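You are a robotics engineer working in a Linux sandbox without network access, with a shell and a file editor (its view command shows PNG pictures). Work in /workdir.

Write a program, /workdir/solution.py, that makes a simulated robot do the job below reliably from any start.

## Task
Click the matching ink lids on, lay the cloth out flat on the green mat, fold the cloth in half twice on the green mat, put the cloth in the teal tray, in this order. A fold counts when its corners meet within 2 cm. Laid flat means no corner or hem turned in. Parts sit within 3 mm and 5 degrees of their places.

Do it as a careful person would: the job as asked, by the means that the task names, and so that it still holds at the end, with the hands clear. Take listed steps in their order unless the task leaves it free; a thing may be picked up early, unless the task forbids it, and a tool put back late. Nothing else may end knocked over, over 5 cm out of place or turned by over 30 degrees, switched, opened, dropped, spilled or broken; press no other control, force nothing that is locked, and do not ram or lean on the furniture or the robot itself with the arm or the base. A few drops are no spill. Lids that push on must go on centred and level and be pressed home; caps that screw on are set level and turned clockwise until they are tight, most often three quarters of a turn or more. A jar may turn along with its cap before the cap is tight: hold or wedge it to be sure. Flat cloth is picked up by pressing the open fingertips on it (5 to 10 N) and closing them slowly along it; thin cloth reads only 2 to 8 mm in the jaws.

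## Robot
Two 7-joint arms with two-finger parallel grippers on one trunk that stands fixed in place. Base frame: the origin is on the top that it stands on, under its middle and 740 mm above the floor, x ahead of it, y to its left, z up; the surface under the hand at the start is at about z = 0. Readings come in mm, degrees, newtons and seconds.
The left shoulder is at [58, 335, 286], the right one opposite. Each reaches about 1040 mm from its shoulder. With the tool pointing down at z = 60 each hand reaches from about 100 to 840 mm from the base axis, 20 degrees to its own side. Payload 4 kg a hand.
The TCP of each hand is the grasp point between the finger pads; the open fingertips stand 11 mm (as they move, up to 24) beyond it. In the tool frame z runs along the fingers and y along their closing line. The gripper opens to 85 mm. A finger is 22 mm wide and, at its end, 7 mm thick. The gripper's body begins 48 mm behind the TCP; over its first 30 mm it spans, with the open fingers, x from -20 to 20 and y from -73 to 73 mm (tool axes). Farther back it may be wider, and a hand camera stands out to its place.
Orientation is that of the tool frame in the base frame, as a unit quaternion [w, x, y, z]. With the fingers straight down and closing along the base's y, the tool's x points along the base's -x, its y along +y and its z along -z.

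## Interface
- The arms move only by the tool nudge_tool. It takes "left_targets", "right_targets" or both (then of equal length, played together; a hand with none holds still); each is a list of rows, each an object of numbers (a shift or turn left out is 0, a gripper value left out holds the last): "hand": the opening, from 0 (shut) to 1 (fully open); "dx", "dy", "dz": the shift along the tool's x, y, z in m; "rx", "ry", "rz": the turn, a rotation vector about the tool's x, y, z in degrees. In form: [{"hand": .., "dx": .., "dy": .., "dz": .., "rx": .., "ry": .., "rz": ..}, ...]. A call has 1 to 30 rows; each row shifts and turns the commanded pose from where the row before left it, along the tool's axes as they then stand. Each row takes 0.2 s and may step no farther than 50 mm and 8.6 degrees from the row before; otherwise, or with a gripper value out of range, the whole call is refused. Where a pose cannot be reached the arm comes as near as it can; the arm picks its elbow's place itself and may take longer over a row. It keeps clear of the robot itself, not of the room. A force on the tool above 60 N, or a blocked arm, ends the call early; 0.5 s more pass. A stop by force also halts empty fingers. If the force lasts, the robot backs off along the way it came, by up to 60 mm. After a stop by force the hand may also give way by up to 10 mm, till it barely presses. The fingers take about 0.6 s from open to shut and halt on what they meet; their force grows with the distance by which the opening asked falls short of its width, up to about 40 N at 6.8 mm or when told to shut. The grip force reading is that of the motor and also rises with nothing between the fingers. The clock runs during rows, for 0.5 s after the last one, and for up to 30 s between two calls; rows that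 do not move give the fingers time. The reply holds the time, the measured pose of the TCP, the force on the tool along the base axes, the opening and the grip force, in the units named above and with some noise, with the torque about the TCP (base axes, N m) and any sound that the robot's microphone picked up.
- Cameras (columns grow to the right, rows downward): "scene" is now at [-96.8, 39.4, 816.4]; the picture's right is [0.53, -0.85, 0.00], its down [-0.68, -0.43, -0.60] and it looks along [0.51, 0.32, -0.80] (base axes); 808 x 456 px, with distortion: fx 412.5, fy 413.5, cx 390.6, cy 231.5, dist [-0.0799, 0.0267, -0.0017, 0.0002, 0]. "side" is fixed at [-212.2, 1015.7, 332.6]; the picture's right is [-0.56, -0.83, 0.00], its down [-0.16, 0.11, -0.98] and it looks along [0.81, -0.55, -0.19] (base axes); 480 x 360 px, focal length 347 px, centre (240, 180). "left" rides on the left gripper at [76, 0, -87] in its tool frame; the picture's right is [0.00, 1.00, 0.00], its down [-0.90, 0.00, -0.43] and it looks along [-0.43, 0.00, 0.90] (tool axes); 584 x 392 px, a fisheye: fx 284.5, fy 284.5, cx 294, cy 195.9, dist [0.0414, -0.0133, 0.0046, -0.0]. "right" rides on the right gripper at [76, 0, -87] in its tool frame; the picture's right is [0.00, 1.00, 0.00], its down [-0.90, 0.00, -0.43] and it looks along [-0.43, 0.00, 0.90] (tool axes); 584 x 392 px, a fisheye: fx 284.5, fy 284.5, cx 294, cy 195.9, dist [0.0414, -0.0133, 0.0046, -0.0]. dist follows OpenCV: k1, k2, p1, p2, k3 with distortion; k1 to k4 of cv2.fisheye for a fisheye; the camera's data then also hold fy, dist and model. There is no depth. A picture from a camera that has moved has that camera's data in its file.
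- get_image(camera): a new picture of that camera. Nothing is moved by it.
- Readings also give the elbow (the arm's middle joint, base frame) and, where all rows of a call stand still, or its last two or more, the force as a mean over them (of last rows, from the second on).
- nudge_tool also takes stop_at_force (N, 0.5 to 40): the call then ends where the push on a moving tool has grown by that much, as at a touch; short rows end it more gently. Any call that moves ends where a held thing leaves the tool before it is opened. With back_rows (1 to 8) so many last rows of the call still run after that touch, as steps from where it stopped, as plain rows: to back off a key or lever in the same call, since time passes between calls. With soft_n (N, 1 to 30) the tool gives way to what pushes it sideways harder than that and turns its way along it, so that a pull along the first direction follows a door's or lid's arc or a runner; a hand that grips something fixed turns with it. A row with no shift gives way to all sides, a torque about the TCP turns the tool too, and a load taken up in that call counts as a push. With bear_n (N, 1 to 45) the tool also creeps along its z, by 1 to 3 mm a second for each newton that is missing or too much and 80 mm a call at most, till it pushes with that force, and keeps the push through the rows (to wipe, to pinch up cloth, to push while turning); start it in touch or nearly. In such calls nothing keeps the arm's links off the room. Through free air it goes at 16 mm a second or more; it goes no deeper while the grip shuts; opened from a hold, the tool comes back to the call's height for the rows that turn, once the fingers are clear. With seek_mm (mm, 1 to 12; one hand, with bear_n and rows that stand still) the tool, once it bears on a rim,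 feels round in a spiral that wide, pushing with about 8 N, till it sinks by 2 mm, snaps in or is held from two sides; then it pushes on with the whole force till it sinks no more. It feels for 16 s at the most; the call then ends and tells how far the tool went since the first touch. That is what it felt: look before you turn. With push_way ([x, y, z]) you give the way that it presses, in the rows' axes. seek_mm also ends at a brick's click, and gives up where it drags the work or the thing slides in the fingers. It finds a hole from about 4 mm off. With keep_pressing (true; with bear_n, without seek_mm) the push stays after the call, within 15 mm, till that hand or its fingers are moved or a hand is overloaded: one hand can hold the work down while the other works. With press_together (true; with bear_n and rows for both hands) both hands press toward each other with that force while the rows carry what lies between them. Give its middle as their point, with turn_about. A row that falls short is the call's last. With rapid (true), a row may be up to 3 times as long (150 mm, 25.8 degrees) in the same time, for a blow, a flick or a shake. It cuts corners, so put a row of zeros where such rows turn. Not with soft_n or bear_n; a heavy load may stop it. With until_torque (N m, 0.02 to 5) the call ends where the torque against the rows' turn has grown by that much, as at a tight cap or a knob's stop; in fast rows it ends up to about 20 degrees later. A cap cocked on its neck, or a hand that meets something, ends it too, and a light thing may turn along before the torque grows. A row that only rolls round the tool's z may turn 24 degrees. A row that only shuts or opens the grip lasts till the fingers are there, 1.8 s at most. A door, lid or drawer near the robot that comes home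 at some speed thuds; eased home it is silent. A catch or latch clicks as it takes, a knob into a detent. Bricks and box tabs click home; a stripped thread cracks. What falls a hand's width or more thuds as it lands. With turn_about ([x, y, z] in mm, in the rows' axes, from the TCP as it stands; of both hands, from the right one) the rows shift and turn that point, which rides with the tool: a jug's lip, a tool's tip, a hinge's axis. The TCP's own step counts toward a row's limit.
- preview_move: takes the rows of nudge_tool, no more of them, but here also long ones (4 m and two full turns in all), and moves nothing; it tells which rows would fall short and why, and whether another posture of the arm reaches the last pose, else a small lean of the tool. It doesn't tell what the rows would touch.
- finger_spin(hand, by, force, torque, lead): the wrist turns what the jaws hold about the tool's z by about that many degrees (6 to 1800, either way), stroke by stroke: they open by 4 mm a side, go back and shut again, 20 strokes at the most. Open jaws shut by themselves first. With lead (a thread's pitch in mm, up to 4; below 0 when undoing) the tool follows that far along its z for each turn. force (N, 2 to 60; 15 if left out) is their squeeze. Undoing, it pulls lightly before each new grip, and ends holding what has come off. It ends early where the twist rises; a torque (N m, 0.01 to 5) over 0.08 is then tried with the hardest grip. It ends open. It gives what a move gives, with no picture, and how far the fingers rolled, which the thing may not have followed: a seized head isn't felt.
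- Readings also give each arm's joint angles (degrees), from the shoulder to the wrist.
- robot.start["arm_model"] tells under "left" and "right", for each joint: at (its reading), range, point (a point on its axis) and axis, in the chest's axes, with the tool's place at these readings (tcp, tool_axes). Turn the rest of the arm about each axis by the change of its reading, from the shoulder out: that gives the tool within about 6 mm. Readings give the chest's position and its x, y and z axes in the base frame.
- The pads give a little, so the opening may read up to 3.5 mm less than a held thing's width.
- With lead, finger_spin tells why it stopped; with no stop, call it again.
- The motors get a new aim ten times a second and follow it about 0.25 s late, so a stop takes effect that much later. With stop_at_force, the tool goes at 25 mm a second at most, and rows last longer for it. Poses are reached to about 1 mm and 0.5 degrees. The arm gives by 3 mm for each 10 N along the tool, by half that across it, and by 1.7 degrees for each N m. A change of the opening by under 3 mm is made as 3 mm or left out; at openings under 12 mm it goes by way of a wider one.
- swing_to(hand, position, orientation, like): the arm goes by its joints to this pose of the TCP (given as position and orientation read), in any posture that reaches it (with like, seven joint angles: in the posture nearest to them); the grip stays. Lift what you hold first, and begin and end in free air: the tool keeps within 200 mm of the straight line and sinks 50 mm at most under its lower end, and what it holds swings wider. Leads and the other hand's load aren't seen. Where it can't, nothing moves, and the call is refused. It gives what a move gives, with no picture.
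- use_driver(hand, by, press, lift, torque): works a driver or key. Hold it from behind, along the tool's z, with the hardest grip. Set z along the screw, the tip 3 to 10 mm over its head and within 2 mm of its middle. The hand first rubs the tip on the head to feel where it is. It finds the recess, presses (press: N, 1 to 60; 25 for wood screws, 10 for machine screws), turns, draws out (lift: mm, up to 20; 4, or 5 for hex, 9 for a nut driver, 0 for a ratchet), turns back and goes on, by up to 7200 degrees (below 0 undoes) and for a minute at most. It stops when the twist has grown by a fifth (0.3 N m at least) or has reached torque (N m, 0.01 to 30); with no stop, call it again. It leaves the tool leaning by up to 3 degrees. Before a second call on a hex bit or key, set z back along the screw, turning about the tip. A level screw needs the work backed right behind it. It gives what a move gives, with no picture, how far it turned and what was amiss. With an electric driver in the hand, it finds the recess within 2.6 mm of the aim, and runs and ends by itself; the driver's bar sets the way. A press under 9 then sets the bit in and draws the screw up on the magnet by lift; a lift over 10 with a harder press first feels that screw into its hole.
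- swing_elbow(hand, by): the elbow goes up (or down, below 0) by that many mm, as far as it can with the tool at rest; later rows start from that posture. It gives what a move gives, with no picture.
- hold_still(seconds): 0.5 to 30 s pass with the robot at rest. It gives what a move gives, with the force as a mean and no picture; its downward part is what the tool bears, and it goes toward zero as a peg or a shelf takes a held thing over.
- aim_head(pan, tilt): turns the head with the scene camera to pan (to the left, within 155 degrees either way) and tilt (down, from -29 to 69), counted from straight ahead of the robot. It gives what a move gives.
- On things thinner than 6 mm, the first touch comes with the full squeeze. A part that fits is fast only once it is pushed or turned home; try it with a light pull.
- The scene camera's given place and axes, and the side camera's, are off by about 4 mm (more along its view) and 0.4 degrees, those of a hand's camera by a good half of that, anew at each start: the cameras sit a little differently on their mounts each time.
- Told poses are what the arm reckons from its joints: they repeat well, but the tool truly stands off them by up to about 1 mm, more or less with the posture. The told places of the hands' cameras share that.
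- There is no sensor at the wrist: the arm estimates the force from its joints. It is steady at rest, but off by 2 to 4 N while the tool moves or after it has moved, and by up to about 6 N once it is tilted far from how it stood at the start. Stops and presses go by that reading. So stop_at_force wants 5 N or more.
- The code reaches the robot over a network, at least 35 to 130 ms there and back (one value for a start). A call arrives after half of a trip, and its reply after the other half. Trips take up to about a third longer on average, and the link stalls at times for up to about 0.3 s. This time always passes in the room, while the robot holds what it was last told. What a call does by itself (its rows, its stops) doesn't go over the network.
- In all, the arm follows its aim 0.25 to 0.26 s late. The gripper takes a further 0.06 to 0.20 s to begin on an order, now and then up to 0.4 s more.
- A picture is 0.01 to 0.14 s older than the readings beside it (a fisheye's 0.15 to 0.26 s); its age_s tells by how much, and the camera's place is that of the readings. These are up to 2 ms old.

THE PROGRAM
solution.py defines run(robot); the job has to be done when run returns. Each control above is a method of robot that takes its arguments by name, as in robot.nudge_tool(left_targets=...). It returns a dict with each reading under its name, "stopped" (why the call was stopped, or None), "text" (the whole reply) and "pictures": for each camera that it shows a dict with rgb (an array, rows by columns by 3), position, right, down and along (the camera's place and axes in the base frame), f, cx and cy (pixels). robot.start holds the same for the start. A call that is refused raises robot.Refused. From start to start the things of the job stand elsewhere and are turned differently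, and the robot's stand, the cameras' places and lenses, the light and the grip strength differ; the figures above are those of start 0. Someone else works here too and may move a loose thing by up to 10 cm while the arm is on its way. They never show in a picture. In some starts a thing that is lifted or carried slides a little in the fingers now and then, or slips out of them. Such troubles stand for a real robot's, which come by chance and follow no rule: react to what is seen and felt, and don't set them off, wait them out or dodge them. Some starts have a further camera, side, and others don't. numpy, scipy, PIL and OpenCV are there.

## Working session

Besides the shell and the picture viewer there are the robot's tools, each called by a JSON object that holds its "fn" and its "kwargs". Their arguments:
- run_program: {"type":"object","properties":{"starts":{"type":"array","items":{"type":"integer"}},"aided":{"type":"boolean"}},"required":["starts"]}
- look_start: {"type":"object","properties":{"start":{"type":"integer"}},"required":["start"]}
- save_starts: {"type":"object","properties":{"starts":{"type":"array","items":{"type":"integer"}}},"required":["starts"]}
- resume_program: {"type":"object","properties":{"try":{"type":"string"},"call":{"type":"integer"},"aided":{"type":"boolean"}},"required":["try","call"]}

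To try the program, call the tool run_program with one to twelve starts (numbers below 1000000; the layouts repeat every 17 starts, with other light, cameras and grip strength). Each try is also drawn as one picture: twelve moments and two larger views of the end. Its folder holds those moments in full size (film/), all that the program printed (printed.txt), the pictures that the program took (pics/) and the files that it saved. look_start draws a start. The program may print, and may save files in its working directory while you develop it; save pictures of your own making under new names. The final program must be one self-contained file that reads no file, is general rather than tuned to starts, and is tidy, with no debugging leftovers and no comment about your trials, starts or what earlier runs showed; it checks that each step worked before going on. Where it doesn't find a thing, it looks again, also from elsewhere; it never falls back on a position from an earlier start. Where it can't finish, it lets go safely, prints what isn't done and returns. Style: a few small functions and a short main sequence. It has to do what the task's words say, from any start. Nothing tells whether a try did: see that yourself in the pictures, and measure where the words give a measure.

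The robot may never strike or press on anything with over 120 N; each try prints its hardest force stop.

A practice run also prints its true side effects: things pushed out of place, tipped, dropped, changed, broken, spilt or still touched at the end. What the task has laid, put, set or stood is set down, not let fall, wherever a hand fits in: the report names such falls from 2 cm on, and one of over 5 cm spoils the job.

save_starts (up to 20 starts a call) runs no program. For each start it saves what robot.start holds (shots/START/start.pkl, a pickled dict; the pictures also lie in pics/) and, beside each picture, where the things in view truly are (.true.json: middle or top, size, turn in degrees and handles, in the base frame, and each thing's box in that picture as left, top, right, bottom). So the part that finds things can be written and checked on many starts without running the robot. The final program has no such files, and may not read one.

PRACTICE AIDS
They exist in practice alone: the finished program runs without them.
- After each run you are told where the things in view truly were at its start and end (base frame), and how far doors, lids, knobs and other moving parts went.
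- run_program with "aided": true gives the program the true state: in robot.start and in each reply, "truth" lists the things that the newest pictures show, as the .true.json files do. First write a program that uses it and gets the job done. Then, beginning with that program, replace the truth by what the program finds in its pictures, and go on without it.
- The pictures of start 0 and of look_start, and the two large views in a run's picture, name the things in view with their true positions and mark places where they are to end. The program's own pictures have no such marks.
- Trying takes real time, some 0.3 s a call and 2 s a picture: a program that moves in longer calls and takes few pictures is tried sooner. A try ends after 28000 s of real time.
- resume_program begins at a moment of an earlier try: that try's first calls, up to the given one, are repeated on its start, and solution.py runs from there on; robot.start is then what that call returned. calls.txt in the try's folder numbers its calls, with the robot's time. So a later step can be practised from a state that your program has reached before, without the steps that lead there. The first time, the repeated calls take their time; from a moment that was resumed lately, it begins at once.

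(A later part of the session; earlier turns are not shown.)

{"fn": "run_program", "kwargs": {"starts": [57,58,59,63,64,65,66,67,68,69,70,72], "aided": true}}

```text
start 57: the program ran to its end; ended at 420 s after 209 calls; force stops 1, the hardest at 60 N; side effects: none; picture: runs/130_start57/film.png
truly, at the start (base frame, mm): ink pad block middle [422.0, 308.0, 13.0], turned -132.0 degrees; red ink pad lid middle [294.0, 296.0, 8.0], turned -1.0 degrees; green ink pad lid middle [398.0, 469.0, 8.0], turned -170.0 degrees; blue ink pad lid middle [345.0, 378.0, 8.0], turned -127.0 degrees; cloth middle [510.0, 174.0, 19.0], its own corners [[578.0, 130.0, 1.0], [493.0, 73.0, 1.0], [384.0, 180.0, 1.0], [574.0, 274.0, 2.0]], 32% lying open; green mat top [677.0, 500.0, 2.0], turned -135.0 degrees; cloth tray top [897.0, 734.0, 4.0], turned -132.0 degrees
truly, at the end (base frame, mm): ink pad block middle [422.0, 309.0, 13.0], turned -132.0 degrees; red ink pad lid middle [465.0, 357.0, 25.0], turned 48.0 degrees; green ink pad lid middle [422.0, 309.0, 25.0], turned -132.0 degrees; blue ink pad lid middle [380.0, 261.0, 25.0], turned -132.0 degrees; cloth middle [908.0, 714.0, 8.0], its own corners [[810.0, 691.0, 9.0], [817.0, 693.0, 19.0], [816.0, 695.0, 20.0], [810.0, 692.0, 5.0]], 26% lying open; green mat top [677.0, 500.0, 2.0], turned -135.0 degrees; cloth tray top [897.0, 734.0, 4.0], turned -132.0 degrees

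start 58: the program ran to its end; ended at 501 s after 269 calls; force stops 5, the hardest at 60 N; side effects: none; picture: runs/130_start58/film.png
truly, at the start (base frame, mm): ink pad block middle [414.0, 316.0, 13.0], turned 54.0 degrees; red ink pad lid middle [252.0, 330.0, 8.0], turned 32.0 degrees; green ink pad lid middle [414.0, 436.0, 8.0], turned -145.0 degrees; blue ink pad lid middle [362.0, 386.0, 8.0], turned -162.0 degrees; cloth middle [538.0, 204.0, 19.0], its own corners [[587.0, 141.0, 1.0], [499.0, 115.0, 3.0], [416.0, 234.0, 22.0], [596.0, 227.0, 3.0]], 23% lying open; green mat top [677.0, 500.0, 2.0], turned -135.0 degrees; cloth tray top [885.0, 737.0, 4.0], turned -135.0 degrees
truly, at the end (base frame, mm): ink pad block middle [413.0, 316.0, 13.0], turned 54.0 degrees; red ink pad lid middle [376.0, 264.0, 25.0], turned 55.0 degrees; green ink pad lid middle [413.0, 316.0, 25.0], turned -35.0 degrees; blue ink pad lid middle [450.0, 368.0, 25.0], turned -126.0 degrees; cloth middle [898.0, 754.0, 9.0], its own corners [[803.0, 779.0, 8.0], [801.0, 778.0, 13.0], [799.0, 775.0, 14.0], [807.0, 781.0, 5.0]], 26% lying open; green mat top [677.0, 500.0, 2.0], turned -135.0 degrees; cloth tray top [885.0, 737.0, 4.0], turned -135.0 degrees

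start 59: the program ran to its end; ended at 1101 s after 510 calls; force stops 1, the hardest at 60 N; side effects: none; picture: runs/130_start59/film.png
truly, at the start (base frame, mm): ink pad block middle [417.0, 302.0, 13.0], turned -133.0 degrees; red ink pad lid middle [298.0, 323.0, 8.0], turned 101.0 degrees; green ink pad lid middle [417.0, 412.0, 8.0], turned 107.0 degrees; blue ink pad lid middle [339.0, 392.0, 8.0], turned -154.0 degrees; cloth middle [592.0, 162.0, 18.0], its own corners [[632.0, 98.0, 1.0], [537.0, 74.0, 1.0], [471.0, 209.0, 1.0], [685.0, 295.0, 20.0]], 32% lying open; green mat top [677.0, 500.0, 2.0], turned -135.0 degrees; cloth tray top [893.0, 745.0, 4.0], turned -135.0 degrees
truly, at the end (base frame, mm): ink pad block middle [413.0, 305.0, 13.0], turned -133.0 degrees; red ink pad lid middle [457.0, 352.0, 25.0], turned 45.0 degrees; green ink pad lid middle [413.0, 305.0, 25.0], turned 136.0 degrees; blue ink pad lid middle [370.0, 258.0, 25.0], turned -133.0 degrees; cloth middle [514.0, 110.0, 3.0], its own corners [[470.0, -70.0, 2.0], [338.0, 90.0, 6.0], [536.0, 317.0, 1.0], [688.0, 111.0, 1.0]], 89% lying open; green mat top [677.0, 500.0, 2.0], turned -135.0 degrees; cloth tray top [893.0, 745.0, 4.0], turned -135.0 degrees

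start 63: the program ran to its end; ended at 1102 s after 491 calls; force stops 0; side effects: none; picture: runs/130_start63/film.png
truly, at the start (base frame, mm): ink pad block middle [397.0, 331.0, 13.0], turned -140.0 degrees; red ink pad lid middle [277.0, 320.0, 8.0], turned -37.0 degrees; green ink pad lid middle [404.0, 449.0, 8.0], turned 46.0 degrees; blue ink pad lid middle [323.0, 391.0, 8.0], turned -116.0 degrees; cloth middle [539.0, 164.0, 16.0], its own corners [[584.0, 116.0, 1.0], [505.0, 39.0, 1.0], [447.0, 204.0, 1.0], [661.0, 251.0, 7.0]], 35% lying open; green mat top [677.0, 500.0, 2.0], turned -135.0 degrees; cloth tray top [879.0, 748.0, 4.0], turned -132.0 degrees
truly, at the end (base frame, mm): ink pad block middle [396.0, 332.0, 13.0], turned -140.0 degrees; red ink pad lid middle [445.0, 373.0, 25.0], turned -50.0 degrees; green ink pad lid middle [396.0, 332.0, 25.0], turned 40.0 degrees; blue ink pad lid middle [347.0, 291.0, 25.0], turned -140.0 degrees; cloth middle [741.0, 417.0, 6.0], its own corners [[552.0, 378.0, 21.0], [704.0, 249.0, 1.0], [927.0, 451.0, 19.0], [746.0, 609.0, 3.0]], 87% lying open; green mat top [677.0, 500.0, 2.0], turned -135.0 degrees; cloth tray top [879.0, 748.0, 4.0], turned -132.0 degrees; teal tray middle [879.0, 748.0, 13.0], turned -132.0 degrees

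start 64: the program ran to its end; ended at 1101 s after 531 calls; force stops 1, the hardest at 60 N; side effects: none; picture: runs/130_start64/film.png
truly, at the start (base frame, mm): ink pad block middle [385.0, 306.0, 13.0], turned -141.0 degrees; red ink pad lid middle [287.0, 339.0, 8.0], turned -144.0 degrees; green ink pad lid middle [400.0, 450.0, 8.0], turned -148.0 degrees; blue ink pad lid middle [337.0, 394.0, 8.0], turned 126.0 degrees; cloth middle [538.0, 204.0, 19.0], its own corners [[587.0, 141.0, 1.0], [499.0, 115.0, 3.0], [416.0, 234.0, 22.0], [596.0, 227.0, 3.0]], 23% lying open; green mat top [677.0, 500.0, 2.0], turned -135.0 degrees; cloth tray top [885.0, 737.0, 4.0], turned -135.0 degrees
truly, at the end (base frame, mm): ink pad block middle [383.0, 308.0, 13.0], turned -141.0 degrees; red ink pad lid middle [433.0, 348.0, 25.0], turned -141.0 degrees; green ink pad lid middle [383.0, 308.0, 25.0], turned -141.0 degrees; blue ink pad lid middle [333.0, 268.0, 25.0], turned 129.0 degrees; cloth middle [716.0, 420.0, 5.0], its own corners [[672.0, 269.0, 5.0], [860.0, 466.0, 5.0], [865.0, 473.0, 3.0], [676.0, 271.0, 4.0]], 51% lying open; green mat top [677.0, 500.0, 2.0], turned -135.0 degrees; cloth tray top [885.0, 737.0, 4.0], turned -135.0 degrees

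start 65: the program ran to its end; ended at 365 s after 195 calls; force stops 1, the hardest at 60 N; side effects: none; picture: runs/130_start65/film.png
truly, at the start (base frame, mm): ink pad block middle [311.0, 273.0, 13.0], turned 50.0 degrees; red ink pad lid middle [243.0, 337.0, 8.0], turned -35.0 degrees; green ink pad lid middle [328.0, 430.0, 8.0], turned -135.0 degrees; blue ink pad lid middle [281.0, 387.0, 8.0], turned -133.0 degrees; cloth middle [468.0, 204.0, 19.0], its own corners [[517.0, 141.0, 1.0], [428.0, 115.0, 3.0], [345.0, 234.0, 22.0], [525.0, 227.0, 3.0]], 23% lying open; green mat top [606.0, 500.0, 2.0], turned -135.0 degrees; cloth tray top [783.0, 780.0, 4.0], turned -137.0 degrees
truly, at the end (base frame, mm): ink pad block middle [307.0, 275.0, 13.0], turned 50.0 degrees; red ink pad lid middle [265.0, 226.0, 25.0], turned -40.0 degrees; green ink pad lid middle [307.0, 275.0, 25.0], turned -130.0 degrees; blue ink pad lid middle [348.0, 324.0, 25.0], turned -131.0 degrees; cloth middle [782.0, 755.0, 9.0], its own corners [[691.0, 730.0, 21.0], [691.0, 730.0, 24.0], [691.0, 734.0, 22.0], [691.0, 730.0, 18.0]], 26% lying open; green mat top [606.0, 500.0, 2.0], turned -135.0 degrees; cloth tray top [783.0, 780.0, 4.0], turned -137.0 degrees

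start 66: the program ran to its end; ended at 1102 s after 520 calls; force stops 1, the hardest at 60 N; side effects: none; picture: runs/130_start66/film.png
truly, at the start (base frame, mm): ink pad block middle [379.0, 293.0, 13.0], turned -131.0 degrees; red ink pad lid middle [241.0, 335.0, 8.0], turned 48.0 degrees; green ink pad lid middle [345.0, 403.0, 8.0], turned 50.0 degrees; blue ink pad lid middle [246.0, 223.0, 8.0], turned 37.0 degrees; cloth middle [546.0, 151.0, 19.0], its own corners [[620.0, 107.0, 1.0], [564.0, 18.0, 1.0], [423.0, 131.0, 24.0], [556.0, 275.0, 2.0]], 32% lying open; green mat top [641.0, 464.0, 2.0], turned -135.0 degrees; cloth tray top [845.0, 718.0, 4.0], turned -133.0 degrees
truly, at the end (base frame, mm): ink pad block middle [380.0, 294.0, 13.0], turned -131.0 degrees; red ink pad lid middle [423.0, 342.0, 25.0], turned 48.0 degrees; green ink pad lid middle [380.0, 294.0, 25.0], turned 48.0 degrees; blue ink pad lid middle [338.0, 246.0, 25.0], turned 139.0 degrees; cloth middle [615.0, 447.0, 4.0], its own corners [[599.0, 237.0, 7.0], [419.0, 443.0, 3.0], [631.0, 656.0, 7.0], [821.0, 457.0, 7.0]], 99% lying open; green mat top [641.0, 464.0, 2.0], turned -135.0 degrees; cloth tray top [845.0, 718.0, 4.0], turned -133.0 degrees

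start 67: the program ran to its end; ended at 499 s after 283 calls; force stops 1, the hardest at 60 N; side effects: none; picture: runs/130_start67/film.png
truly, at the start (base frame, mm): ink pad block middle [407.0, 379.0, 14.0], turned -131.0 degrees; red ink pad lid middle [226.0, 326.0, 8.0], turned 40.0 degrees; green ink pad lid middle [372.0, 494.0, 8.0], turned -165.0 degrees; blue ink pad lid middle [287.0, 415.0, 8.0], turned 7.0 degrees; cloth middle [503.0, 239.0, 19.0], its own corners [[552.0, 176.0, 1.0], [464.0, 150.0, 3.0], [380.0, 269.0, 22.0], [561.0, 263.0, 3.0]], 23% lying open; green mat top [641.0, 535.0, 2.0], turned -135.0 degrees; cloth tray top [850.0, 772.0, 4.0], turned -135.0 degrees
truly, at the end (base frame, mm): ink pad block middle [329.0, 401.0, 13.0], turned -123.0 degrees; red ink pad lid middle [364.0, 454.0, 25.0], turned 56.0 degrees; green ink pad lid middle [329.0, 401.0, 25.0], turned -124.0 degrees; blue ink pad lid middle [294.0, 347.0, 25.0], turned 57.0 degrees; cloth middle [708.0, 761.0, 16.0], its own corners [[626.0, 720.0, 5.0], [626.0, 720.0, 7.0], [627.0, 724.0, 12.0], [626.0, 722.0, 3.0]], 22% lying open; green mat top [641.0, 535.0, 2.0], turned -135.0 degrees; cloth tray top [849.0, 772.0, 4.0], turned -135.0 degrees; teal tray middle [849.0, 772.0, 13.0], turned -135.0 degrees
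Not done, as the cloth is not in the tray: the cloth is not folded in the tray; the ink pads may be out of place

start 68: the program ran to its end; ended at 333 s after 183 calls; force stops 0; side effects: none; picture: runs/130_start68/film.png
truly, at the start (base frame, mm): ink pad block middle [408.0, 327.0, 13.0], turned -143.0 degrees; red ink pad lid middle [236.0, 298.0, 8.0], turned -52.0 degrees; green ink pad lid middle [386.0, 438.0, 8.0], turned -139.0 degrees; blue ink pad lid middle [291.0, 369.0, 8.0], turned 104.0 degrees; cloth middle [532.0, 186.0, 18.0], its own corners [[568.0, 146.0, 3.0], [477.0, 77.0, 9.0], [415.0, 255.0, 1.0], [614.0, 254.0, 40.0]], 28% lying open; green mat top [677.0, 500.0, 2.0], turned -135.0 degrees; cloth tray top [847.0, 781.0, 4.0], turned -138.0 degrees
truly, at the end (base frame, mm): ink pad block middle [409.0, 331.0, 13.0], turned -143.0 degrees; red ink pad lid middle [460.0, 369.0, 25.0], turned -55.0 degrees; green ink pad lid middle [409.0, 331.0, 25.0], turned -144.0 degrees; blue ink pad lid middle [357.0, 293.0, 25.0], turned 127.0 degrees; cloth middle [852.0, 751.0, 10.0], its own corners [[768.0, 713.0, 30.0], [771.0, 714.0, 29.0], [770.0, 717.0, 29.0], [768.0, 717.0, 20.0]], 26% lying open; green mat top [677.0, 500.0, 2.0], turned -135.0 degrees; cloth tray top [847.0, 781.0, 4.0], turned -138.0 degrees

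start 69: the program ran to its end; ended at 416 s after 205 calls; force stops 0; side effects: none; picture: runs/130_start69/film.png
truly, at the start (base frame, mm): ink pad block middle [363.0, 317.0, 13.0], turned 52.0 degrees; red ink pad lid middle [507.0, 352.0, 8.0], turned 130.0 degrees; green ink pad lid middle [449.0, 441.0, 9.0], turned -60.0 degrees; blue ink pad lid middle [233.0, 311.0, 8.0], turned -33.0 degrees; cloth middle [550.0, 144.0, 18.0], its own corners [[617.0, 91.0, 1.0], [548.0, 20.0, 1.0], [426.0, 128.0, 15.0], [573.0, 268.0, 2.0]], 36% lying open; green mat top [677.0, 500.0, 2.0], turned -135.0 degrees; cloth tray top [901.0, 737.0, 4.0], turned -135.0 degrees
truly, at the end (base frame, mm): ink pad block middle [362.0, 317.0, 13.0], turned 52.0 degrees; red ink pad lid middle [322.0, 267.0, 25.0], turned 142.0 degrees; green ink pad lid middle [362.0, 317.0, 25.0], turned -39.0 degrees; blue ink pad lid middle [401.0, 367.0, 25.0], turned 52.0 degrees; cloth middle [904.0, 716.0, 8.0], its own corners [[810.0, 689.0, 6.0], [808.0, 693.0, 8.0], [811.0, 696.0, 10.0], [807.0, 691.0, 5.0]], 27% lying open; green mat top [677.0, 500.0, 2.0], turned -135.0 degrees; cloth tray top [901.0, 737.0, 4.0], turned -135.0 degrees

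start 70: the program ran to its end; ended at 367 s after 206 calls; force stops 0; side effects: none; picture: runs/130_start70/film.png
truly, at the start (base frame, mm): ink pad block middle [448.0, 412.0, 14.0], turned -151.0 degrees; red ink pad lid middle [294.0, 367.0, 8.0], turned -138.0 degrees; green ink pad lid middle [371.0, 480.0, 8.0], turned 5.0 degrees; blue ink pad lid middle [190.0, 344.0, 8.0], turned -15.0 degrees; cloth middle [503.0, 239.0, 19.0], its own corners [[552.0, 176.0, 1.0], [464.0, 150.0, 3.0], [380.0, 269.0, 22.0], [561.0, 263.0, 3.0]], 23% lying open; green mat top [641.0, 535.0, 2.0], turned -135.0 degrees; cloth tray top [830.0, 792.0, 4.0], turned -133.0 degrees
truly, at the end (base frame, mm): ink pad block middle [449.0, 414.0, 14.0], turned -151.0 degrees; red ink pad lid middle [505.0, 445.0, 28.0], turned -152.0 degrees; green ink pad lid middle [449.0, 414.0, 27.0], turned 28.0 degrees; blue ink pad lid middle [393.0, 384.0, 26.0], turned 29.0 degrees; cloth middle [836.0, 771.0, 8.0], its own corners [[740.0, 740.0, 6.0], [743.0, 739.0, 8.0], [745.0, 743.0, 10.0], [741.0, 743.0, 5.0]], 26% lying open; green mat top [641.0, 535.0, 2.0], turned -135.0 degrees; cloth tray top [830.0, 792.0, 4.0], turned -133.0 degrees

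start 72: the program ran to its end; ended at 574 s after 281 calls; force stops 0; side effects: none; picture: runs/130_start72/film.png
truly, at the start (base frame, mm): ink pad block middle [404.0, 295.0, 13.0], turned -137.0 degrees; red ink pad lid middle [287.0, 338.0, 8.0], turned 115.0 degrees; green ink pad lid middle [426.0, 419.0, 8.0], turned -146.0 degrees; blue ink pad lid middle [328.0, 399.0, 8.0], turned 117.0 degrees; cloth middle [553.0, 163.0, 17.0], its own corners [[583.0, 116.0, 3.0], [492.0, 55.0, 20.0], [439.0, 244.0, 17.0], [622.0, 190.0, 38.0]], 26% lying open; green mat top [677.0, 500.0, 2.0], turned -135.0 degrees; cloth tray top [878.0, 755.0, 4.0], turned -138.0 degrees
truly, at the end (base frame, mm): ink pad block middle [400.0, 294.0, 13.0], turned -137.0 degrees; red ink pad lid middle [447.0, 338.0, 25.0], turned 133.0 degrees; green ink pad lid middle [400.0, 294.0, 25.0], turned -136.0 degrees; blue ink pad lid middle [354.0, 250.0, 25.0], turned 134.0 degrees; cloth middle [880.0, 768.0, 9.0], its own corners [[783.0, 771.0, 7.0], [784.0, 774.0, 5.0], [780.0, 757.0, 21.0], [784.0, 760.0, 9.0]], 26% lying open; green mat top [677.0, 500.0, 2.0], turned -135.0 degrees; cloth tray top [878.0, 755.0, 4.0], turned -138.0 degrees
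```

```bash
cd /workdir; bash dev/s.sh 130 2>&1 | tr '\n' ' ' | sed 's/== /\n/g' | sed -E 's/ +/ /g; s/([0-9]\.[0-9])[0-9]+/\1/g'; echo; grep -c UNFLIPPED runs/130_*/log.txt | tr '\n' ' '; grep -h -E "leant|joint [0-9, ]* at its end" runs/130_*/log.txt | cut -c1-50 | wc -l; python3 dev/shear.py 130
```

```text
runs/130_start57 LIDS(87) P[-1,0] g3.2/4.8 ![85] P[0,1] g3.6/7.2 s s s s s FLAT(297) g4.4/2.3 V3/4/0 STRIP(330 [4, 5]) jut-305.2@180.2 r6.7 g2.9 STRIP(352 [3, 8]) jut21.9@90.6 r5.2 g2.3 PACKET(382 13) bey[2.2, 0.0] [25.1, 29.3] V4/6/0 g3.2 TRAY(414 16) DONE(420) 
runs/130_start58 LIDS(82) P[-1,0] g7.6/6.4 ![78] P[-1,0] g11.6/7.6 P[0,1] g10.4/3.2 s s s s FLAT(312) g2.8/3.2 V8/5/0 STRIP(347 [5, 6]) jut-313.5@180.0 r6.9 g2.8 STRIP(369 [4, 10]) jut23.0@90.0 r4.9 g2.4 PACKET(398 11) bey[5.0, 0.0] [19.3, 56.5] V14/12/0 g4.4 ![210] TRAY(421 10) ![225] g4.4 ![227] TRAY(443 9) g4.4 ![244] TRAY(465 9) g6.0 TRAY(496 13) DONE(500) 
runs/130_start59 T:a lid slipped from the fingers LIDS(99) P[-1,0] g7.5/2.0 ![94] P[0,1] g7.5/4.0 P[-1,0] g3.2 rope267 g3.6 TR rope332 g4.8/2.9 hem238 P[-1,0] g7.2/2.3 P[0,-1] g7.2/9.6 s s FLAT(439) g3.6/2.9 V24/13/0 BAD STRIP(474 [7, 12]) REJECTED(474) g4.0 TR rope375 g5.2/2.9 hem234 P[-1,0] g6.4/2.3 P[0,-1] g4.0/4.4 s s s s s b P[0,1] g4.8/2.3 s s s s b s P[0,1] g4.0/2.9 s s s s b s g0.0 rope314 g1.2 TR rope382 g4.4/2.9 hem207 P[-1,0] g6.4/3.6 FAILED time cap 
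runs/130_start63 LIDS(83) P[0,-1] g6.4/4.8 P[0,1] g4.0/6.0 s FLAT(229) g3.6/3.2 V20/11/0 BAD STRIP(265 [6, 5]) REJECTED(265) g3.6 TR rope366 g3.6/2.8 hem240 P[-1,0] g7.2/3.6 P[0,1] g3.2/6.8 s s s s b s P[0,1] g6.4/2.0 s s s s b b b FLAT(637) g3.6/2.8 V37/30/0 BAD STRIP(674 [14, 9]) REJECTED(674) g3.2 TR rope330 g2.4/5.2 hem234 P[-1,0] g5.2/4.4 P[0,-1] g8.0/4.8 s s FLAT(896) g3.6/3.6 V28/18/0 BAD STRIP(933 [5, 8]) REJECTED(933) g4.0 TR rope362 g2.4/3.6 hem238 P[-1,0] g5.6/2.0 P[0,-1] g3.2/2.8 s FAILED time cap 
runs/130_start64 LIDS(82) P[-1,0] g8.3/7.5 P[0,-1] g5.7/3.9 P[-1,0] g4.7 TR rope365 g3.9/2.1 hem234 P[-1,0] g7.5/5.7 P[0,1] g4.7/4.4 s s s s FLAT(414) g2.9/3.1 V16/12/0 BAD STRIP(448 [3, 2]) REJECTED(448) g4.4 TR rope355 g4.4/5.2 hem247 P[-1,0] g8.1/4.7 ![271] P[0,-1] g6.8/3.6 s s s s s FLAT(693) g3.6/3.1 V8/6/0 STRIP(729 [21, 3]) jut-317.5@180.4 r6.2 g0.8 STRIP(745 [21, 4]) jut-322.0@181.4 r7.7 g1.3 STRIP(762 [22, 4]) jut-321.3@181.4 r8.2 g2.3 STRIP(783 [22, 4]) jut26.7@92.8 r9.1 g2.3 PACKET(814 21) bey[14.8, 0.4] [22.1, 31.0] V6/5/0 REJECTED(814) g3.6 rope185 g4.4 TR rope376 g2.3/6.0 hem272 P[-1,0] g8.3/5.2 P[0,1] g2.3/2.3 s s s s s FLAT(1068) g1.6/3.1 FAILED time cap 
runs/130_start65 LIDS(82) P[-1,0] g3.6/12.4 P[0,1] g2.9/7.2 ![102] s FLAT(224) g3.2/3.2 V4/4/0 STRIP(254 [2, 3]) jut-313.0@181.0 r5.1 g0.0 STRIP(270 [2, 1]) jut-314.7@181.4 r6.0 g2.9 STRIP(292 [3, 14]) jut20.0@90.7 r3.7 g2.3 PACKET(330 14) bey[1.0, 3.3] [21.0, 21.0] V5/5/0 g4.0 TRAY(360 6) DONE(365) 
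runs/130_start66 LIDS(88) P[-1,0] g8.2/2.6 P[0,-1] g8.2/2.3 s s s s s b b Q P[0,1] g2.0/2.6 s FLAT(366) g2.6/2.6 V12/7/0 STRIP(400 [7, 7]) jut-308.8@180.2 r6.8 g0.0 STRIP(418 [7, 6]) jut-310.2@180.6 r6.9 g1.7 STRIP(436 [7, 6]) jut-311.8@181.1 r7.1 g0.0 STRIP(456 [7, 6]) jut-311.8@181.1 r7.4 g7.6 STRIP(473 [15, 8]) jut-311.0@180.8 r14.9 RUB STRIP(484 [9, 9]) jut-316.7@182.0 r5.5 g5.9 STRIP(503 [20, 11]) jut-317.3@182.1 r19.0 RUB STRIP(516 [14, 11]) jut-318.0@182.2 r7.7 g0.0 REJECTED(533) g1.7 TR rope382 g5.0/4.0 hem225 P[-1,0] g6.9/3.6 ![321] P[0,-1] g4.0/6.9 P[0,1] g3.3 TR rope238 g3.3 TR rope301 g3.6 TR rope300 g2.3 TR rope307 g5.0/12.5 hem202 g9.9 TR rope388 g4.3/2.3 hem208 P[-1,0] g6.3/4.0 P[0,1] g7.9/5.0 s s s s b FAILED time cap 
runs/130_start67 LIDS(78) P[-1,0] g8.7/11.3 P[0,1] g6.9/5.3 s s s ![133] s FLAT(276) g4.4/3.2 V10/4/0 STRIP(310 [5, 14]) jut-311.2@179.7 r26.4 RUB STRIP(320 [3, 5]) jut-313.1@180.0 r10.1 g2.8 STRIP(343 [3, 18]) jut28.3@90.8 r13.2 RUB STRIP(351 [2, 16]) jut30.9@92.5 r5.9 g2.8 PACKET(390 12) bey[0.4, 3.1] [19.2, 23.0] V7/6/0 g4.4 ![222] TRAY(417 13) g2.3 TRAY(448 12) g1.6 TRAY(472 13) g0.0 TRAY(494 9) FAILED the cloth is not in the tray 494.8 
runs/130_start68 LIDS(81) P[-1,0] g2.8/1.6 P[0,1] g3.2/6.0 ![96] s FLAT(212) g3.2/2.8 V9/8/0 STRIP(246 [6, 7]) jut-305.7@179.9 r5.1 g2.8 STRIP(268 [5, 10]) jut28.8@89.9 r3.8 g2.4 PACKET(298 11) bey[7.8, 2.4] [14.8, 24.1] V5/4/0 g4.0 TRAY(328 11) DONE(332) 
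runs/130_start69 LIDS(84) P[-1,0] g6.4/6.1 P[1,0] g6.1/2.0 P[0,1] g4.9/2.3 s FLAT(293) g3.2/4.1 V12/7/0 STRIP(326 [3, 8]) jut-306.9@179.7 r6.2 g2.9 STRIP(349 [5, 14]) jut23.7@89.4 r3.9 g2.3 PACKET(378 8) bey[1.6, 3.2] [6.4, 18.2] V5/5/0 g3.2 TRAY(409 8) DONE(415) 
runs/130_start70 LIDS(81) P[-1,0] g8.0/5.2 P[0,1] g10.4/3.6 s FLAT(229) g3.6/3.6 V6/8/0 STRIP(264 [6, 7]) jut-308.3@179.7 r5.1 g2.8 STRIP(287 [5, 20]) jut25.3@89.1 r4.0 g2.8 PACKET(316 6) bey[0.9, 1.1] [14.1, 17.5] V5/5/0 g3.2 TRAY(346 7) DONE(366) 
runs/130_start72 LIDS(86) P[-1,0] g2.8/0.8 P[-1,0] g3.9/3.6 P[0,-1] g0.0/0.0 P[1,0] g3.6/0.0 g2.8 TR rope348 g2.8/2.0 hem207 P[-1,0] g7.6/2.0 P[0,1] g2.5/6.4 s s s s FLAT(447) g3.9/3.1 V10/6/0 STRIP(486 [7, 10]) jut-318.1@180.4 r6.7 g2.8 STRIP(507 [5, 13]) jut18.7@91.3 r5.6 g2.5 PACKET(538 18) bey[13.7, 0.0] [16.2, 21.2] V9/4/0 g3.9 TRAY(570 24) DONE(574) 
runs/130_start57/log.txt:0 runs/130_start58/log.txt:0 runs/130_start59/log.txt:0 runs/130_start63/log.txt:0 runs/130_start64/log.txt:0 runs/130_start65/log.txt:1 runs/130_start66/log.txt:0 runs/130_start67/log.txt:1 runs/130_start68/log.txt:0 runs/130_start69/log.txt:0 runs/130_start70/log.txt:0 runs/130_start72/log.txt:0 0
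130_start57 (5,-2,z4/3) (1,-2,z6/3) L276 | (0,0,z6/3) (-1,-3,z-3/-10) L275 | PK[[0,-1,6],[6,4,14],[2,5,15],[0,0,3]]
130_start58 (-6,3,z9/8) (2,-1,z10/6) L276 | (-1,-1,z10/6) (2,3,z-10/0) L274 | PK[[0,-1,6],[2,-1,11],[2,-4,13],[0,0,3]]
130_start59 
130_start63 
130_start64 (-14,-15,z8/5) (-2,1,z5/3) L309 | (-13,-16,z7/5) (-3,1,z5/3) L308 | (-16,-15,z7/5) (-3,1,z5/3) L306 | (4,-1,z5/3) (12,17,z-13/-5) L306 | PK[[3,-8,5],[18,5,10],[1,2,5],[0,0,3]]
130_start65 (-0,-1,z10/7) (-2,-1,z8/7) L276 | (0,1,z8/7) (-2,-1,z8/7) L276 | (3,1,z8/7) (2,1,z6/-8) L276 | PK[[-1,3,4],[-1,3,6],[-2,9,13],[0,0,3]]
130_start66 (-1,-2,z10/3) (-4,-3,z8/3) L315 | (-2,0,z10/3) (-4,-3,z7/3) L315 | (-2,1,z10/3) (-4,-3,z7/3) L313 | (-2,1,z10/3) (-3,-3,z7/3) L312 | (-9,11,z10/6) (-6,-4,z7/3) L314 | (-8,-1,z8/3) (-6,-4,z8/3) L312 | (-14,13,z11/5) (-9,-5,z6/3) L312 | (-13,4,z8/3) (-9,-5,z6/3) L311
130_start67 (-1,14,z6/3) (-3,1,z7/3) L277 | (3,-2,z7/3) (-1,1,z6/3) L276 | (2,0,z6/3) (7,-6,z0/-15) L273 | (-0,-1,z5/3) (10,-2,z-4/-17) L270 | PK[[0,0,5],[1,1,6],[-2,8,12],[0,0,3]]
130_start68 (5,-4,z6/3) (6,0,z5/4) L273 | (-5,1,z5/4) (1,2,z-4/-14) L273 | PK[[-1,-10,4],[2,-5,6],[0,-3,8],[0,0,3]]
130_start69 (6,-3,z8/3) (2,2,z4/3) L274 | (-2,-4,z4/3) (-0,1,z3/-11) L272 | PK[[2,-1,4],[-1,4,5],[-3,5,6],[0,0,3]]
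130_start70 (5,0,z8/3) (6,-2,z7/6) L276 | (-4,1,z7/6) (4,-2,z4/-16) L272 | PK[[-1,-4,5],[4,-3,6],[2,-1,8],[0,0,3]]
130_start72 (10,2,z5/3) (4,0,z9/3) L314 | (-1,0,z8/3) (-7,-1,z-1/-11) L313 | PK[[-1,-2,5],[0,0,3],[7,-14,12],[14,-10,6]]
```

```bash
cd /workdir; wc -l dev/core.py dev/vision.py dev/lids.py dev/table.py dev/cloth.py dev/m5.py; cat dev/t.sh; cat dev/par.py; cat dev/m5.py; cat dev/core.py
```

```text
  242 dev/core.py
   88 dev/vision.py
  261 dev/lids.py
  105 dev/table.py
  736 dev/cloth.py
   47 dev/m5.py
 1479 total
cd /workdir; (cat dev/par.py dev/$1; echo "P.update($2)") > /tmp/main.py; bash dev/build.sh /tmp/main.py >/dev/null


P = dict(passes=4, rope=305, jut=20.5, splay=28, depth=23, rounds=7, inset=18, opening=46, slack=6, tilt=25, release=60, peek=True, open1=38, in1R=24, in1L=14, runup=410, span1=250,
         insets=(36, 26, 20), short=2, grip2=64, z2=17, lean2=45, apex=0.37, tl=0.9, tol1=15, tol2=22, beyond=14, zc=-2, thick4=5,
         splay0=15, bites=((21, 1.8), (22, 1.0), (24, 1.8), (26, 2.6), (24, 1.0), (28, 1.4), (24, 1.8), (24, 1.0)), bite2=32, nose=26, final=52, tows=4)


# ---------------------------------------------------------------- the job

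def fold_and_stow(arms, mat, block):
    """Lay the cloth flat, fold it and put it in the tray, beginning anew where a fold goes wrong."""
    edge = feel_edge(arms, mat)
    cloth = find_cloth(arms, mat, mat.at(-300, -130), 430, 8)
    block = clear_mat(arms, mat, block, cloth)
    for done in range(5):
        cloth = lay_flat(arms, mat, block, cloth, done > 0)
        report(arms, 'STAGE FLAT')  #DBG
        packet = fold_twice(arms, mat, edge, cloth)
        if packet and put_in_tray(arms, mat, packet):
            return block
        log('STAGE REJECTED')  #DBG
        cloth = find_cloth(arms, mat, mat.middle)
    raise Trouble('the corners of the folds do not meet')


def stand_back(arms):
    """Set down whatever a hand still holds, and raise both hands."""
    for hand in SHOULDER:
        arms.aim[hand] = arms.pose(hand)
        if arms.opening(hand) > 1 and arms.reading[hand + '_finger_force'] > 10:
            arms.go(hand, arms.aim[hand] - [0, 0, arms.tip(hand)[2] - 2, 0, 0, 0], step=10, stop_at_force=8)
        let_go(arms, [hand], 70)


def run(robot):
    arms = Arms(robot)
    undone = ['the lids are not all on', 'the cloth is not folded in the tray', 'the ink pads may be out of place']
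    try:
        mat = find_green(arms, 'mat', way(45) * 850, 2, (300, 460))
        home = find_block(arms, put_lids_on(arms, mat).middle)
        log('STAGE LIDS', arms.reading['time_s'])  #DBG
        undone.pop(0)
        block = fold_and_stow(arms, mat, home)
        undone.pop(0)
        block = find_block(arms, block.middle)
        if gap(block.middle, home.middle) > 30:
            move_block(arms, block, home.middle)
        log('STAGE DONE', arms.reading['time_s'])  #DBG
    except (Trouble, robot.Refused) as trouble:
        log('FAILED', trouble, arms.reading['time_s'])  #DBG
        stand_back(arms)
        print(f'Not done, as {trouble}:', '; '.join(undone))
import pickle  #DBG
import time  #DBG
from contextlib import suppress
from itertools import combinations, product

import cv2
import numpy as np
from scipy import ndimage, optimize
from scipy.spatial.transform import Rotation

_log = open('log.txt', 'w')  #DBG
def log(*a): _log.write(' '.join(str(np.round(v, 1).tolist() if isinstance(v, (np.ndarray, float)) else v) for v in a) + '\n'); _log.flush()  #DBG

L, R = 'left', 'right'
SHOULDER = {L: np.array([58., 335., 286.]), R: np.array([58., -335., 286.])}
WRIST_BACK = 310            # from the TCP to the wrist, mm
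UPPER_ARM, FOREARM = 420, 314
REACH = (256, 720)          # usable distance of the wrist from the shoulder, mm
FINGERTIP = 24              # how far the shut fingertips stand beyond the TCP, mm


class Trouble(Exception):
    """A step did not go as it should."""


# ---------------------------------------------------------------- geometry

def unit(v):
    return np.asarray(v, float) / np.linalg.norm(v)


def way(degrees):
    return np.array([np.cos(np.radians(degrees)), np.sin(np.radians(degrees))])


def heading(v):
    return np.degrees(np.arctan2(v[1], v[0]))


def wrap(angle, period=360):
    return (angle + period / 2) % period - period / 2


def gap(a, b):
    return np.linalg.norm(np.subtract(a, b), axis=-1)


def outward(hand, xy):
    return heading(xy - SHOULDER[hand][:2])


def attitude(yaw, tilt, roll=0.0):
    """Fingers down with the camera on the side yaw; tilt leans the fingertips to that side, roll to its left."""
    return Rotation.from_euler('ZYX', [yaw, -tilt, 180 + roll], degrees=True)


def pose(xy, z, yaw, tilt=0.0, roll=0.0, beyond=FINGERTIP):
    """The pose (x, y, z, yaw, tilt, roll) whose point so far beyond the TCP lies at xy, z."""
    tcp = np.array([*xy, z]) - attitude(yaw, tilt, roll).apply([0, 0, beyond])
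    return np.array([*tcp, yaw, tilt, roll])


def wrist(hand, p):
    """Where the wrist is in pose p, seen from the shoulder."""
    return p[:3] - attitude(*p[3:]).apply([0, 0, WRIST_BACK]) - SHOULDER[hand]


def elbow_circle(w):
    """The middle of the circle on which the elbow lies for a wrist at w, and the way to its top."""
    along = (w @ w + UPPER_ARM ** 2 - FOREARM ** 2) / (2 * w @ w) * w
    return along, unit([0, 0, 1] - w[2] * w / (w @ w)) * np.sqrt(max(UPPER_ARM ** 2 - along @ along, 1))


def reaches(hand, p):
    """Whether the arm can take pose p with its elbow up and its wrist not bent too far."""
    w = wrist(hand, p)
    bend = unit(w - sum(elbow_circle(w))) @ attitude(*p[3:]).apply([0, 0, 1])
    return REACH[0] <= np.linalg.norm(w) <= REACH[1] and abs(wrap(p[3] - heading(w))) < 135 and bend > -0.2


def unwound(hand, p):
    """The same pose, its yaw counted so that the last joint stays within its range."""
    middle = heading(wrist(hand, p))
    return np.array([*p[:3], middle + wrap(p[3] - middle), *p[4:]])


def kept_in_reach(hand, p):
    """Pose p, shifted level towards or away from the shoulder if the arm can't get there."""
    w = wrist(hand, p)
    span = np.clip(np.linalg.norm(w), REACH[0] - 2, REACH[1] + 6)
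    level = unit(w[:2]) * np.sqrt(max(span ** 2 - w[2] ** 2, 1))
    return p + np.r_[level - w[:2], 0, 0, 0, 0]


def row(a, b, opening):
    """The row of nudge_tool that leads from pose a to pose b."""
    back = attitude(*a[3:]).inv()
    values = [*back.apply((b - a)[:3]) / 1000, *(back * attitude(*b[3:])).as_rotvec(degrees=True)]
    step = dict(zip(('dx', 'dy', 'dz', 'rx', 'ry', 'rz'), map(float, values)))
    return step if opening is None else {**step, 'hand': float(opening) / 85}


# ---------------------------------------------------------------- the arms

class Arms:
    """The robot, with the poses that its hands were last told to take."""

    def __init__(self, robot):
        self.robot = robot
        self.reading = robot.start
        self.aim = {hand: self.pose(hand) for hand in SHOULDER}
        self.heard = ''
        self.n = 0  #DBG
        self.truth = {t['name']: t for t in robot.start.get('truth', [])}  #DBG
        self.rng = np.random.default_rng(int(abs(robot.start['left_position'][0] * 1000 + robot.start['right_position'][2] * 10 + robot.start['left_position'][1] * 77)))  #DBG

    def pose(self, hand):
        w, x, y, z = self.reading[hand + '_orientation']
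        yaw, pitch, roll = Rotation.from_quat([x, y, z, w]).as_euler('ZYX', degrees=True)
        return unwound(hand, np.array([*self.reading[hand + '_position'], yaw, -pitch, wrap(roll - 180)]))

    def tip(self, hand):
        p = self.pose(hand)
        return p[:3] + attitude(*p[3:]).apply([0, 0, FINGERTIP])

    def opening(self, hand):
        return self.reading[hand + '_grip_width']

    def squeeze(self, *hands):
        """Shut the fingers and wait till they have come to rest."""
        for _ in range(4):
            before = {hand: self.opening(hand) for hand in hands}
            self.nudge({hand: [{'hand': 0}] * 2 for hand in hands})
            if all(self.opening(hand) > before[hand] - 2 for hand in hands):
                return

    def look(self, camera):
        reply = self.robot.get_image(camera=camera)  #DBG
        self.n += 1  #DBG
        self.truth.update({t['name']: t for t in reply.get('truth', [])})  #DBG
        c = self.truth.get('cloth', {})  #DBG
        log(f'[{self.n}] picture {camera}', c.get('own_corners'), c.get('lies_open'), c.get('top_z'))  #DBG
        pickle.dump((reply['pictures'][camera], self.truth, {k: v for k, v in self.reading.items() if k not in ('pictures', 'truth', 'arm_model')}), open(f'look{self.n:03d}_{camera}.pkl', 'wb'))  #DBG
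        return reply['pictures'][camera]  #DBG
        return self.robot.get_image(camera=camera)['pictures'][camera]

    def nudge(self, rows, **options):
        self.reading = self.robot.nudge_tool(**{hand + '_targets': rows[hand] for hand in rows}, **options)
        self.heard += ''.join(line for line in self.reading['text'].splitlines() if line.startswith('heard'))
        self.n += 1  #DBG
        r = self.reading  #DBG
        if r['time_s'] > P.get('cap', 1e9): log('FAILED time cap'); raise SystemExit  #DBG
        log(f"[{self.n}] t={r['time_s']}", *[f"{h[0]} n={len(rows[h])} p={np.round(self.pose(h), 1).tolist()} F={r[h + '_force']} w={r[h + '_grip_width']} gf={r[h + '_finger_force']}" for h in rows], [l[:170] for l in r['text'].split('\n') if not l.startswith(('left_', 'right_', 'left joints', 'right joints', 'time_s', 'chest', 'head'))] or '')  #DBG

    def move(self, *stages, step=45.0, **options):
        """Pass through the stages, each {hand: pose or (pose, opening)}; true if the hands arrived."""
        rows = {hand: [] for hand in stages[0]}
        for stage in stages:
            goals = {hand: goal if isinstance(goal, tuple) else (goal, None) for hand, goal in stage.items()}
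            for poses in self._path({hand: unwound(hand, p) for hand, (p, _) in goals.items()}, step):
                for hand, p in poses.items():
                    rows[hand].append(row(self.aim[hand], p, goals[hand][1]))
                    self.aim[hand] = p
        for first in range(0, len(rows[hand]), 30):
            self.nudge({hand: rows[hand][first:first + 30] for hand in rows}, **options)
            if self.reading['stopped']:
                break
        astray = [hand for hand in rows if self.reading['stopped'] or self._astray(hand)]
        for hand in rows:
            if hand in astray or (self.tip(hand)[2] > 28 and gap(self.pose(hand)[:3], self.aim[hand][:3]) > 1.5):
                log('   resync', hand, self.pose(hand) - self.aim[hand])  #DBG
                self._resync(hand)
        return not astray

    def go(self, hand, *goals, **options):
        return self.move(*({hand: goal} for goal in goals), **options)

    def halted(self, *stages, **options):
        """Move; true if something stopped the move."""
        self.move(*stages, **options)
        return bool(self.reading['stopped'])

    def insist(self, *stages, **options):
        """Move, and go on to the last stage if the move ended only because the cloth left a hand."""
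        arrived = self.move(*stages, **options)
        for _ in range(2):
            if not arrived and 'left the tool' in (self.reading['stopped'] or ''):
                arrived = self.move(stages[-1], **options)
        return arrived

    def ease(self, hand):
        """Take the push off a hand that bears on something, leaving it where it is."""
        push = max(self.reading[hand + '_force'][2] - 3, 0)
        self._resync(hand)
        here = self.aim[hand]
        self.aim[hand] = here - [0, 0, 0.3 * push, 0, 0, 0]
        self.go(hand, here)
        self._resync(hand)

    def raise_elbows(self):
        """Bring back up an elbow that has swung out sideways, where it could meet the room."""
        for hand in SHOULDER:
            middle, top = elbow_circle(wrist(hand, self.pose(hand)))
            elbow = self.reading[hand + '_elbow'] - SHOULDER[hand] - middle
            if unit(elbow) @ unit(top) < 0.9:
                self.reading = self.robot.swing_elbow(hand=hand, by=float(max(top[2] - elbow[2], 10)))
                self.n += 1  #DBG
                log(f'[{self.n}] ELBOW', hand, elbow, top, self.reading[hand + '_elbow'] - SHOULDER[hand] - middle, self.reading[hand + '_joint angles'], self.reading['text'][-300:].replace('\n', ' '))  #DBG

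    def unflip(self):
        """Swing the left shoulder and wrist back if they have come to bend the other way, where joints soon meet their ends."""
        joints = self.reading['left_joint angles']
        if joints[0] > 90 or joints[5] < 0:
            self.go(L, pose((520, 660), 280, 35, 42))
            self.raise_elbows()
            log('UNFLIP', joints, self.reading['left_joint angles'])  #DBG
            with suppress(self.robot.Refused):
                self.reading = self.robot.swing_to(hand=L, position=self.reading['left_position'],
                                                   orientation=self.reading['left_orientation'], like=[-35, 10, 0, 110, 0, 20, 0])
                self.n += 1  #DBG
                self.aim[L] = self.pose(L)
            log('UNFLIPPED', self.reading['left_joint angles'], self.reading['time_s'], self.aim[L], [l for l in self.reading['text'].split('\n') if not l.startswith(('left_', 'right_'))])  #DBG

    def _resync(self, hand):
        """Take the measured place for the one last told; the angles, read less finely, only if they have changed."""
        now = self.pose(hand)
        turned = np.abs(now - self.aim[hand])[3:].max() > 1.3 or 'now the measured one' in self.reading['text']
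        self.aim[hand] = now if turned else np.r_[now[:3], self.aim[hand][3:]]

    def _astray(self, hand):
        give = 3 + 1.5 * max(np.linalg.norm(self.reading[hand + '_force']) - 1, 0)
        return np.abs(self.pose(hand) - self.aim[hand]).max() > give

    def _path(self, goals, step):
        """Evenly spaced poses from the present aims to the goals, none too far from the one before."""
        for count in range(1, 400):
            path = [{hand: kept_in_reach(hand, self.aim[hand] + (goal - self.aim[hand]) * t)
                     for hand, goal in goals.items()} for t in np.linspace(0, 1, count + 1)[1:]]
            moves = np.diff([[self.aim[hand] for hand in goals]] + [list(p.values()) for p in path], axis=0)
            if np.linalg.norm(moves[..., :3], axis=-1).max() <= step and np.linalg.norm(moves[..., 3:], axis=-1).max() <= 8:
                return path
        raise Trouble('no way to that pose')
```

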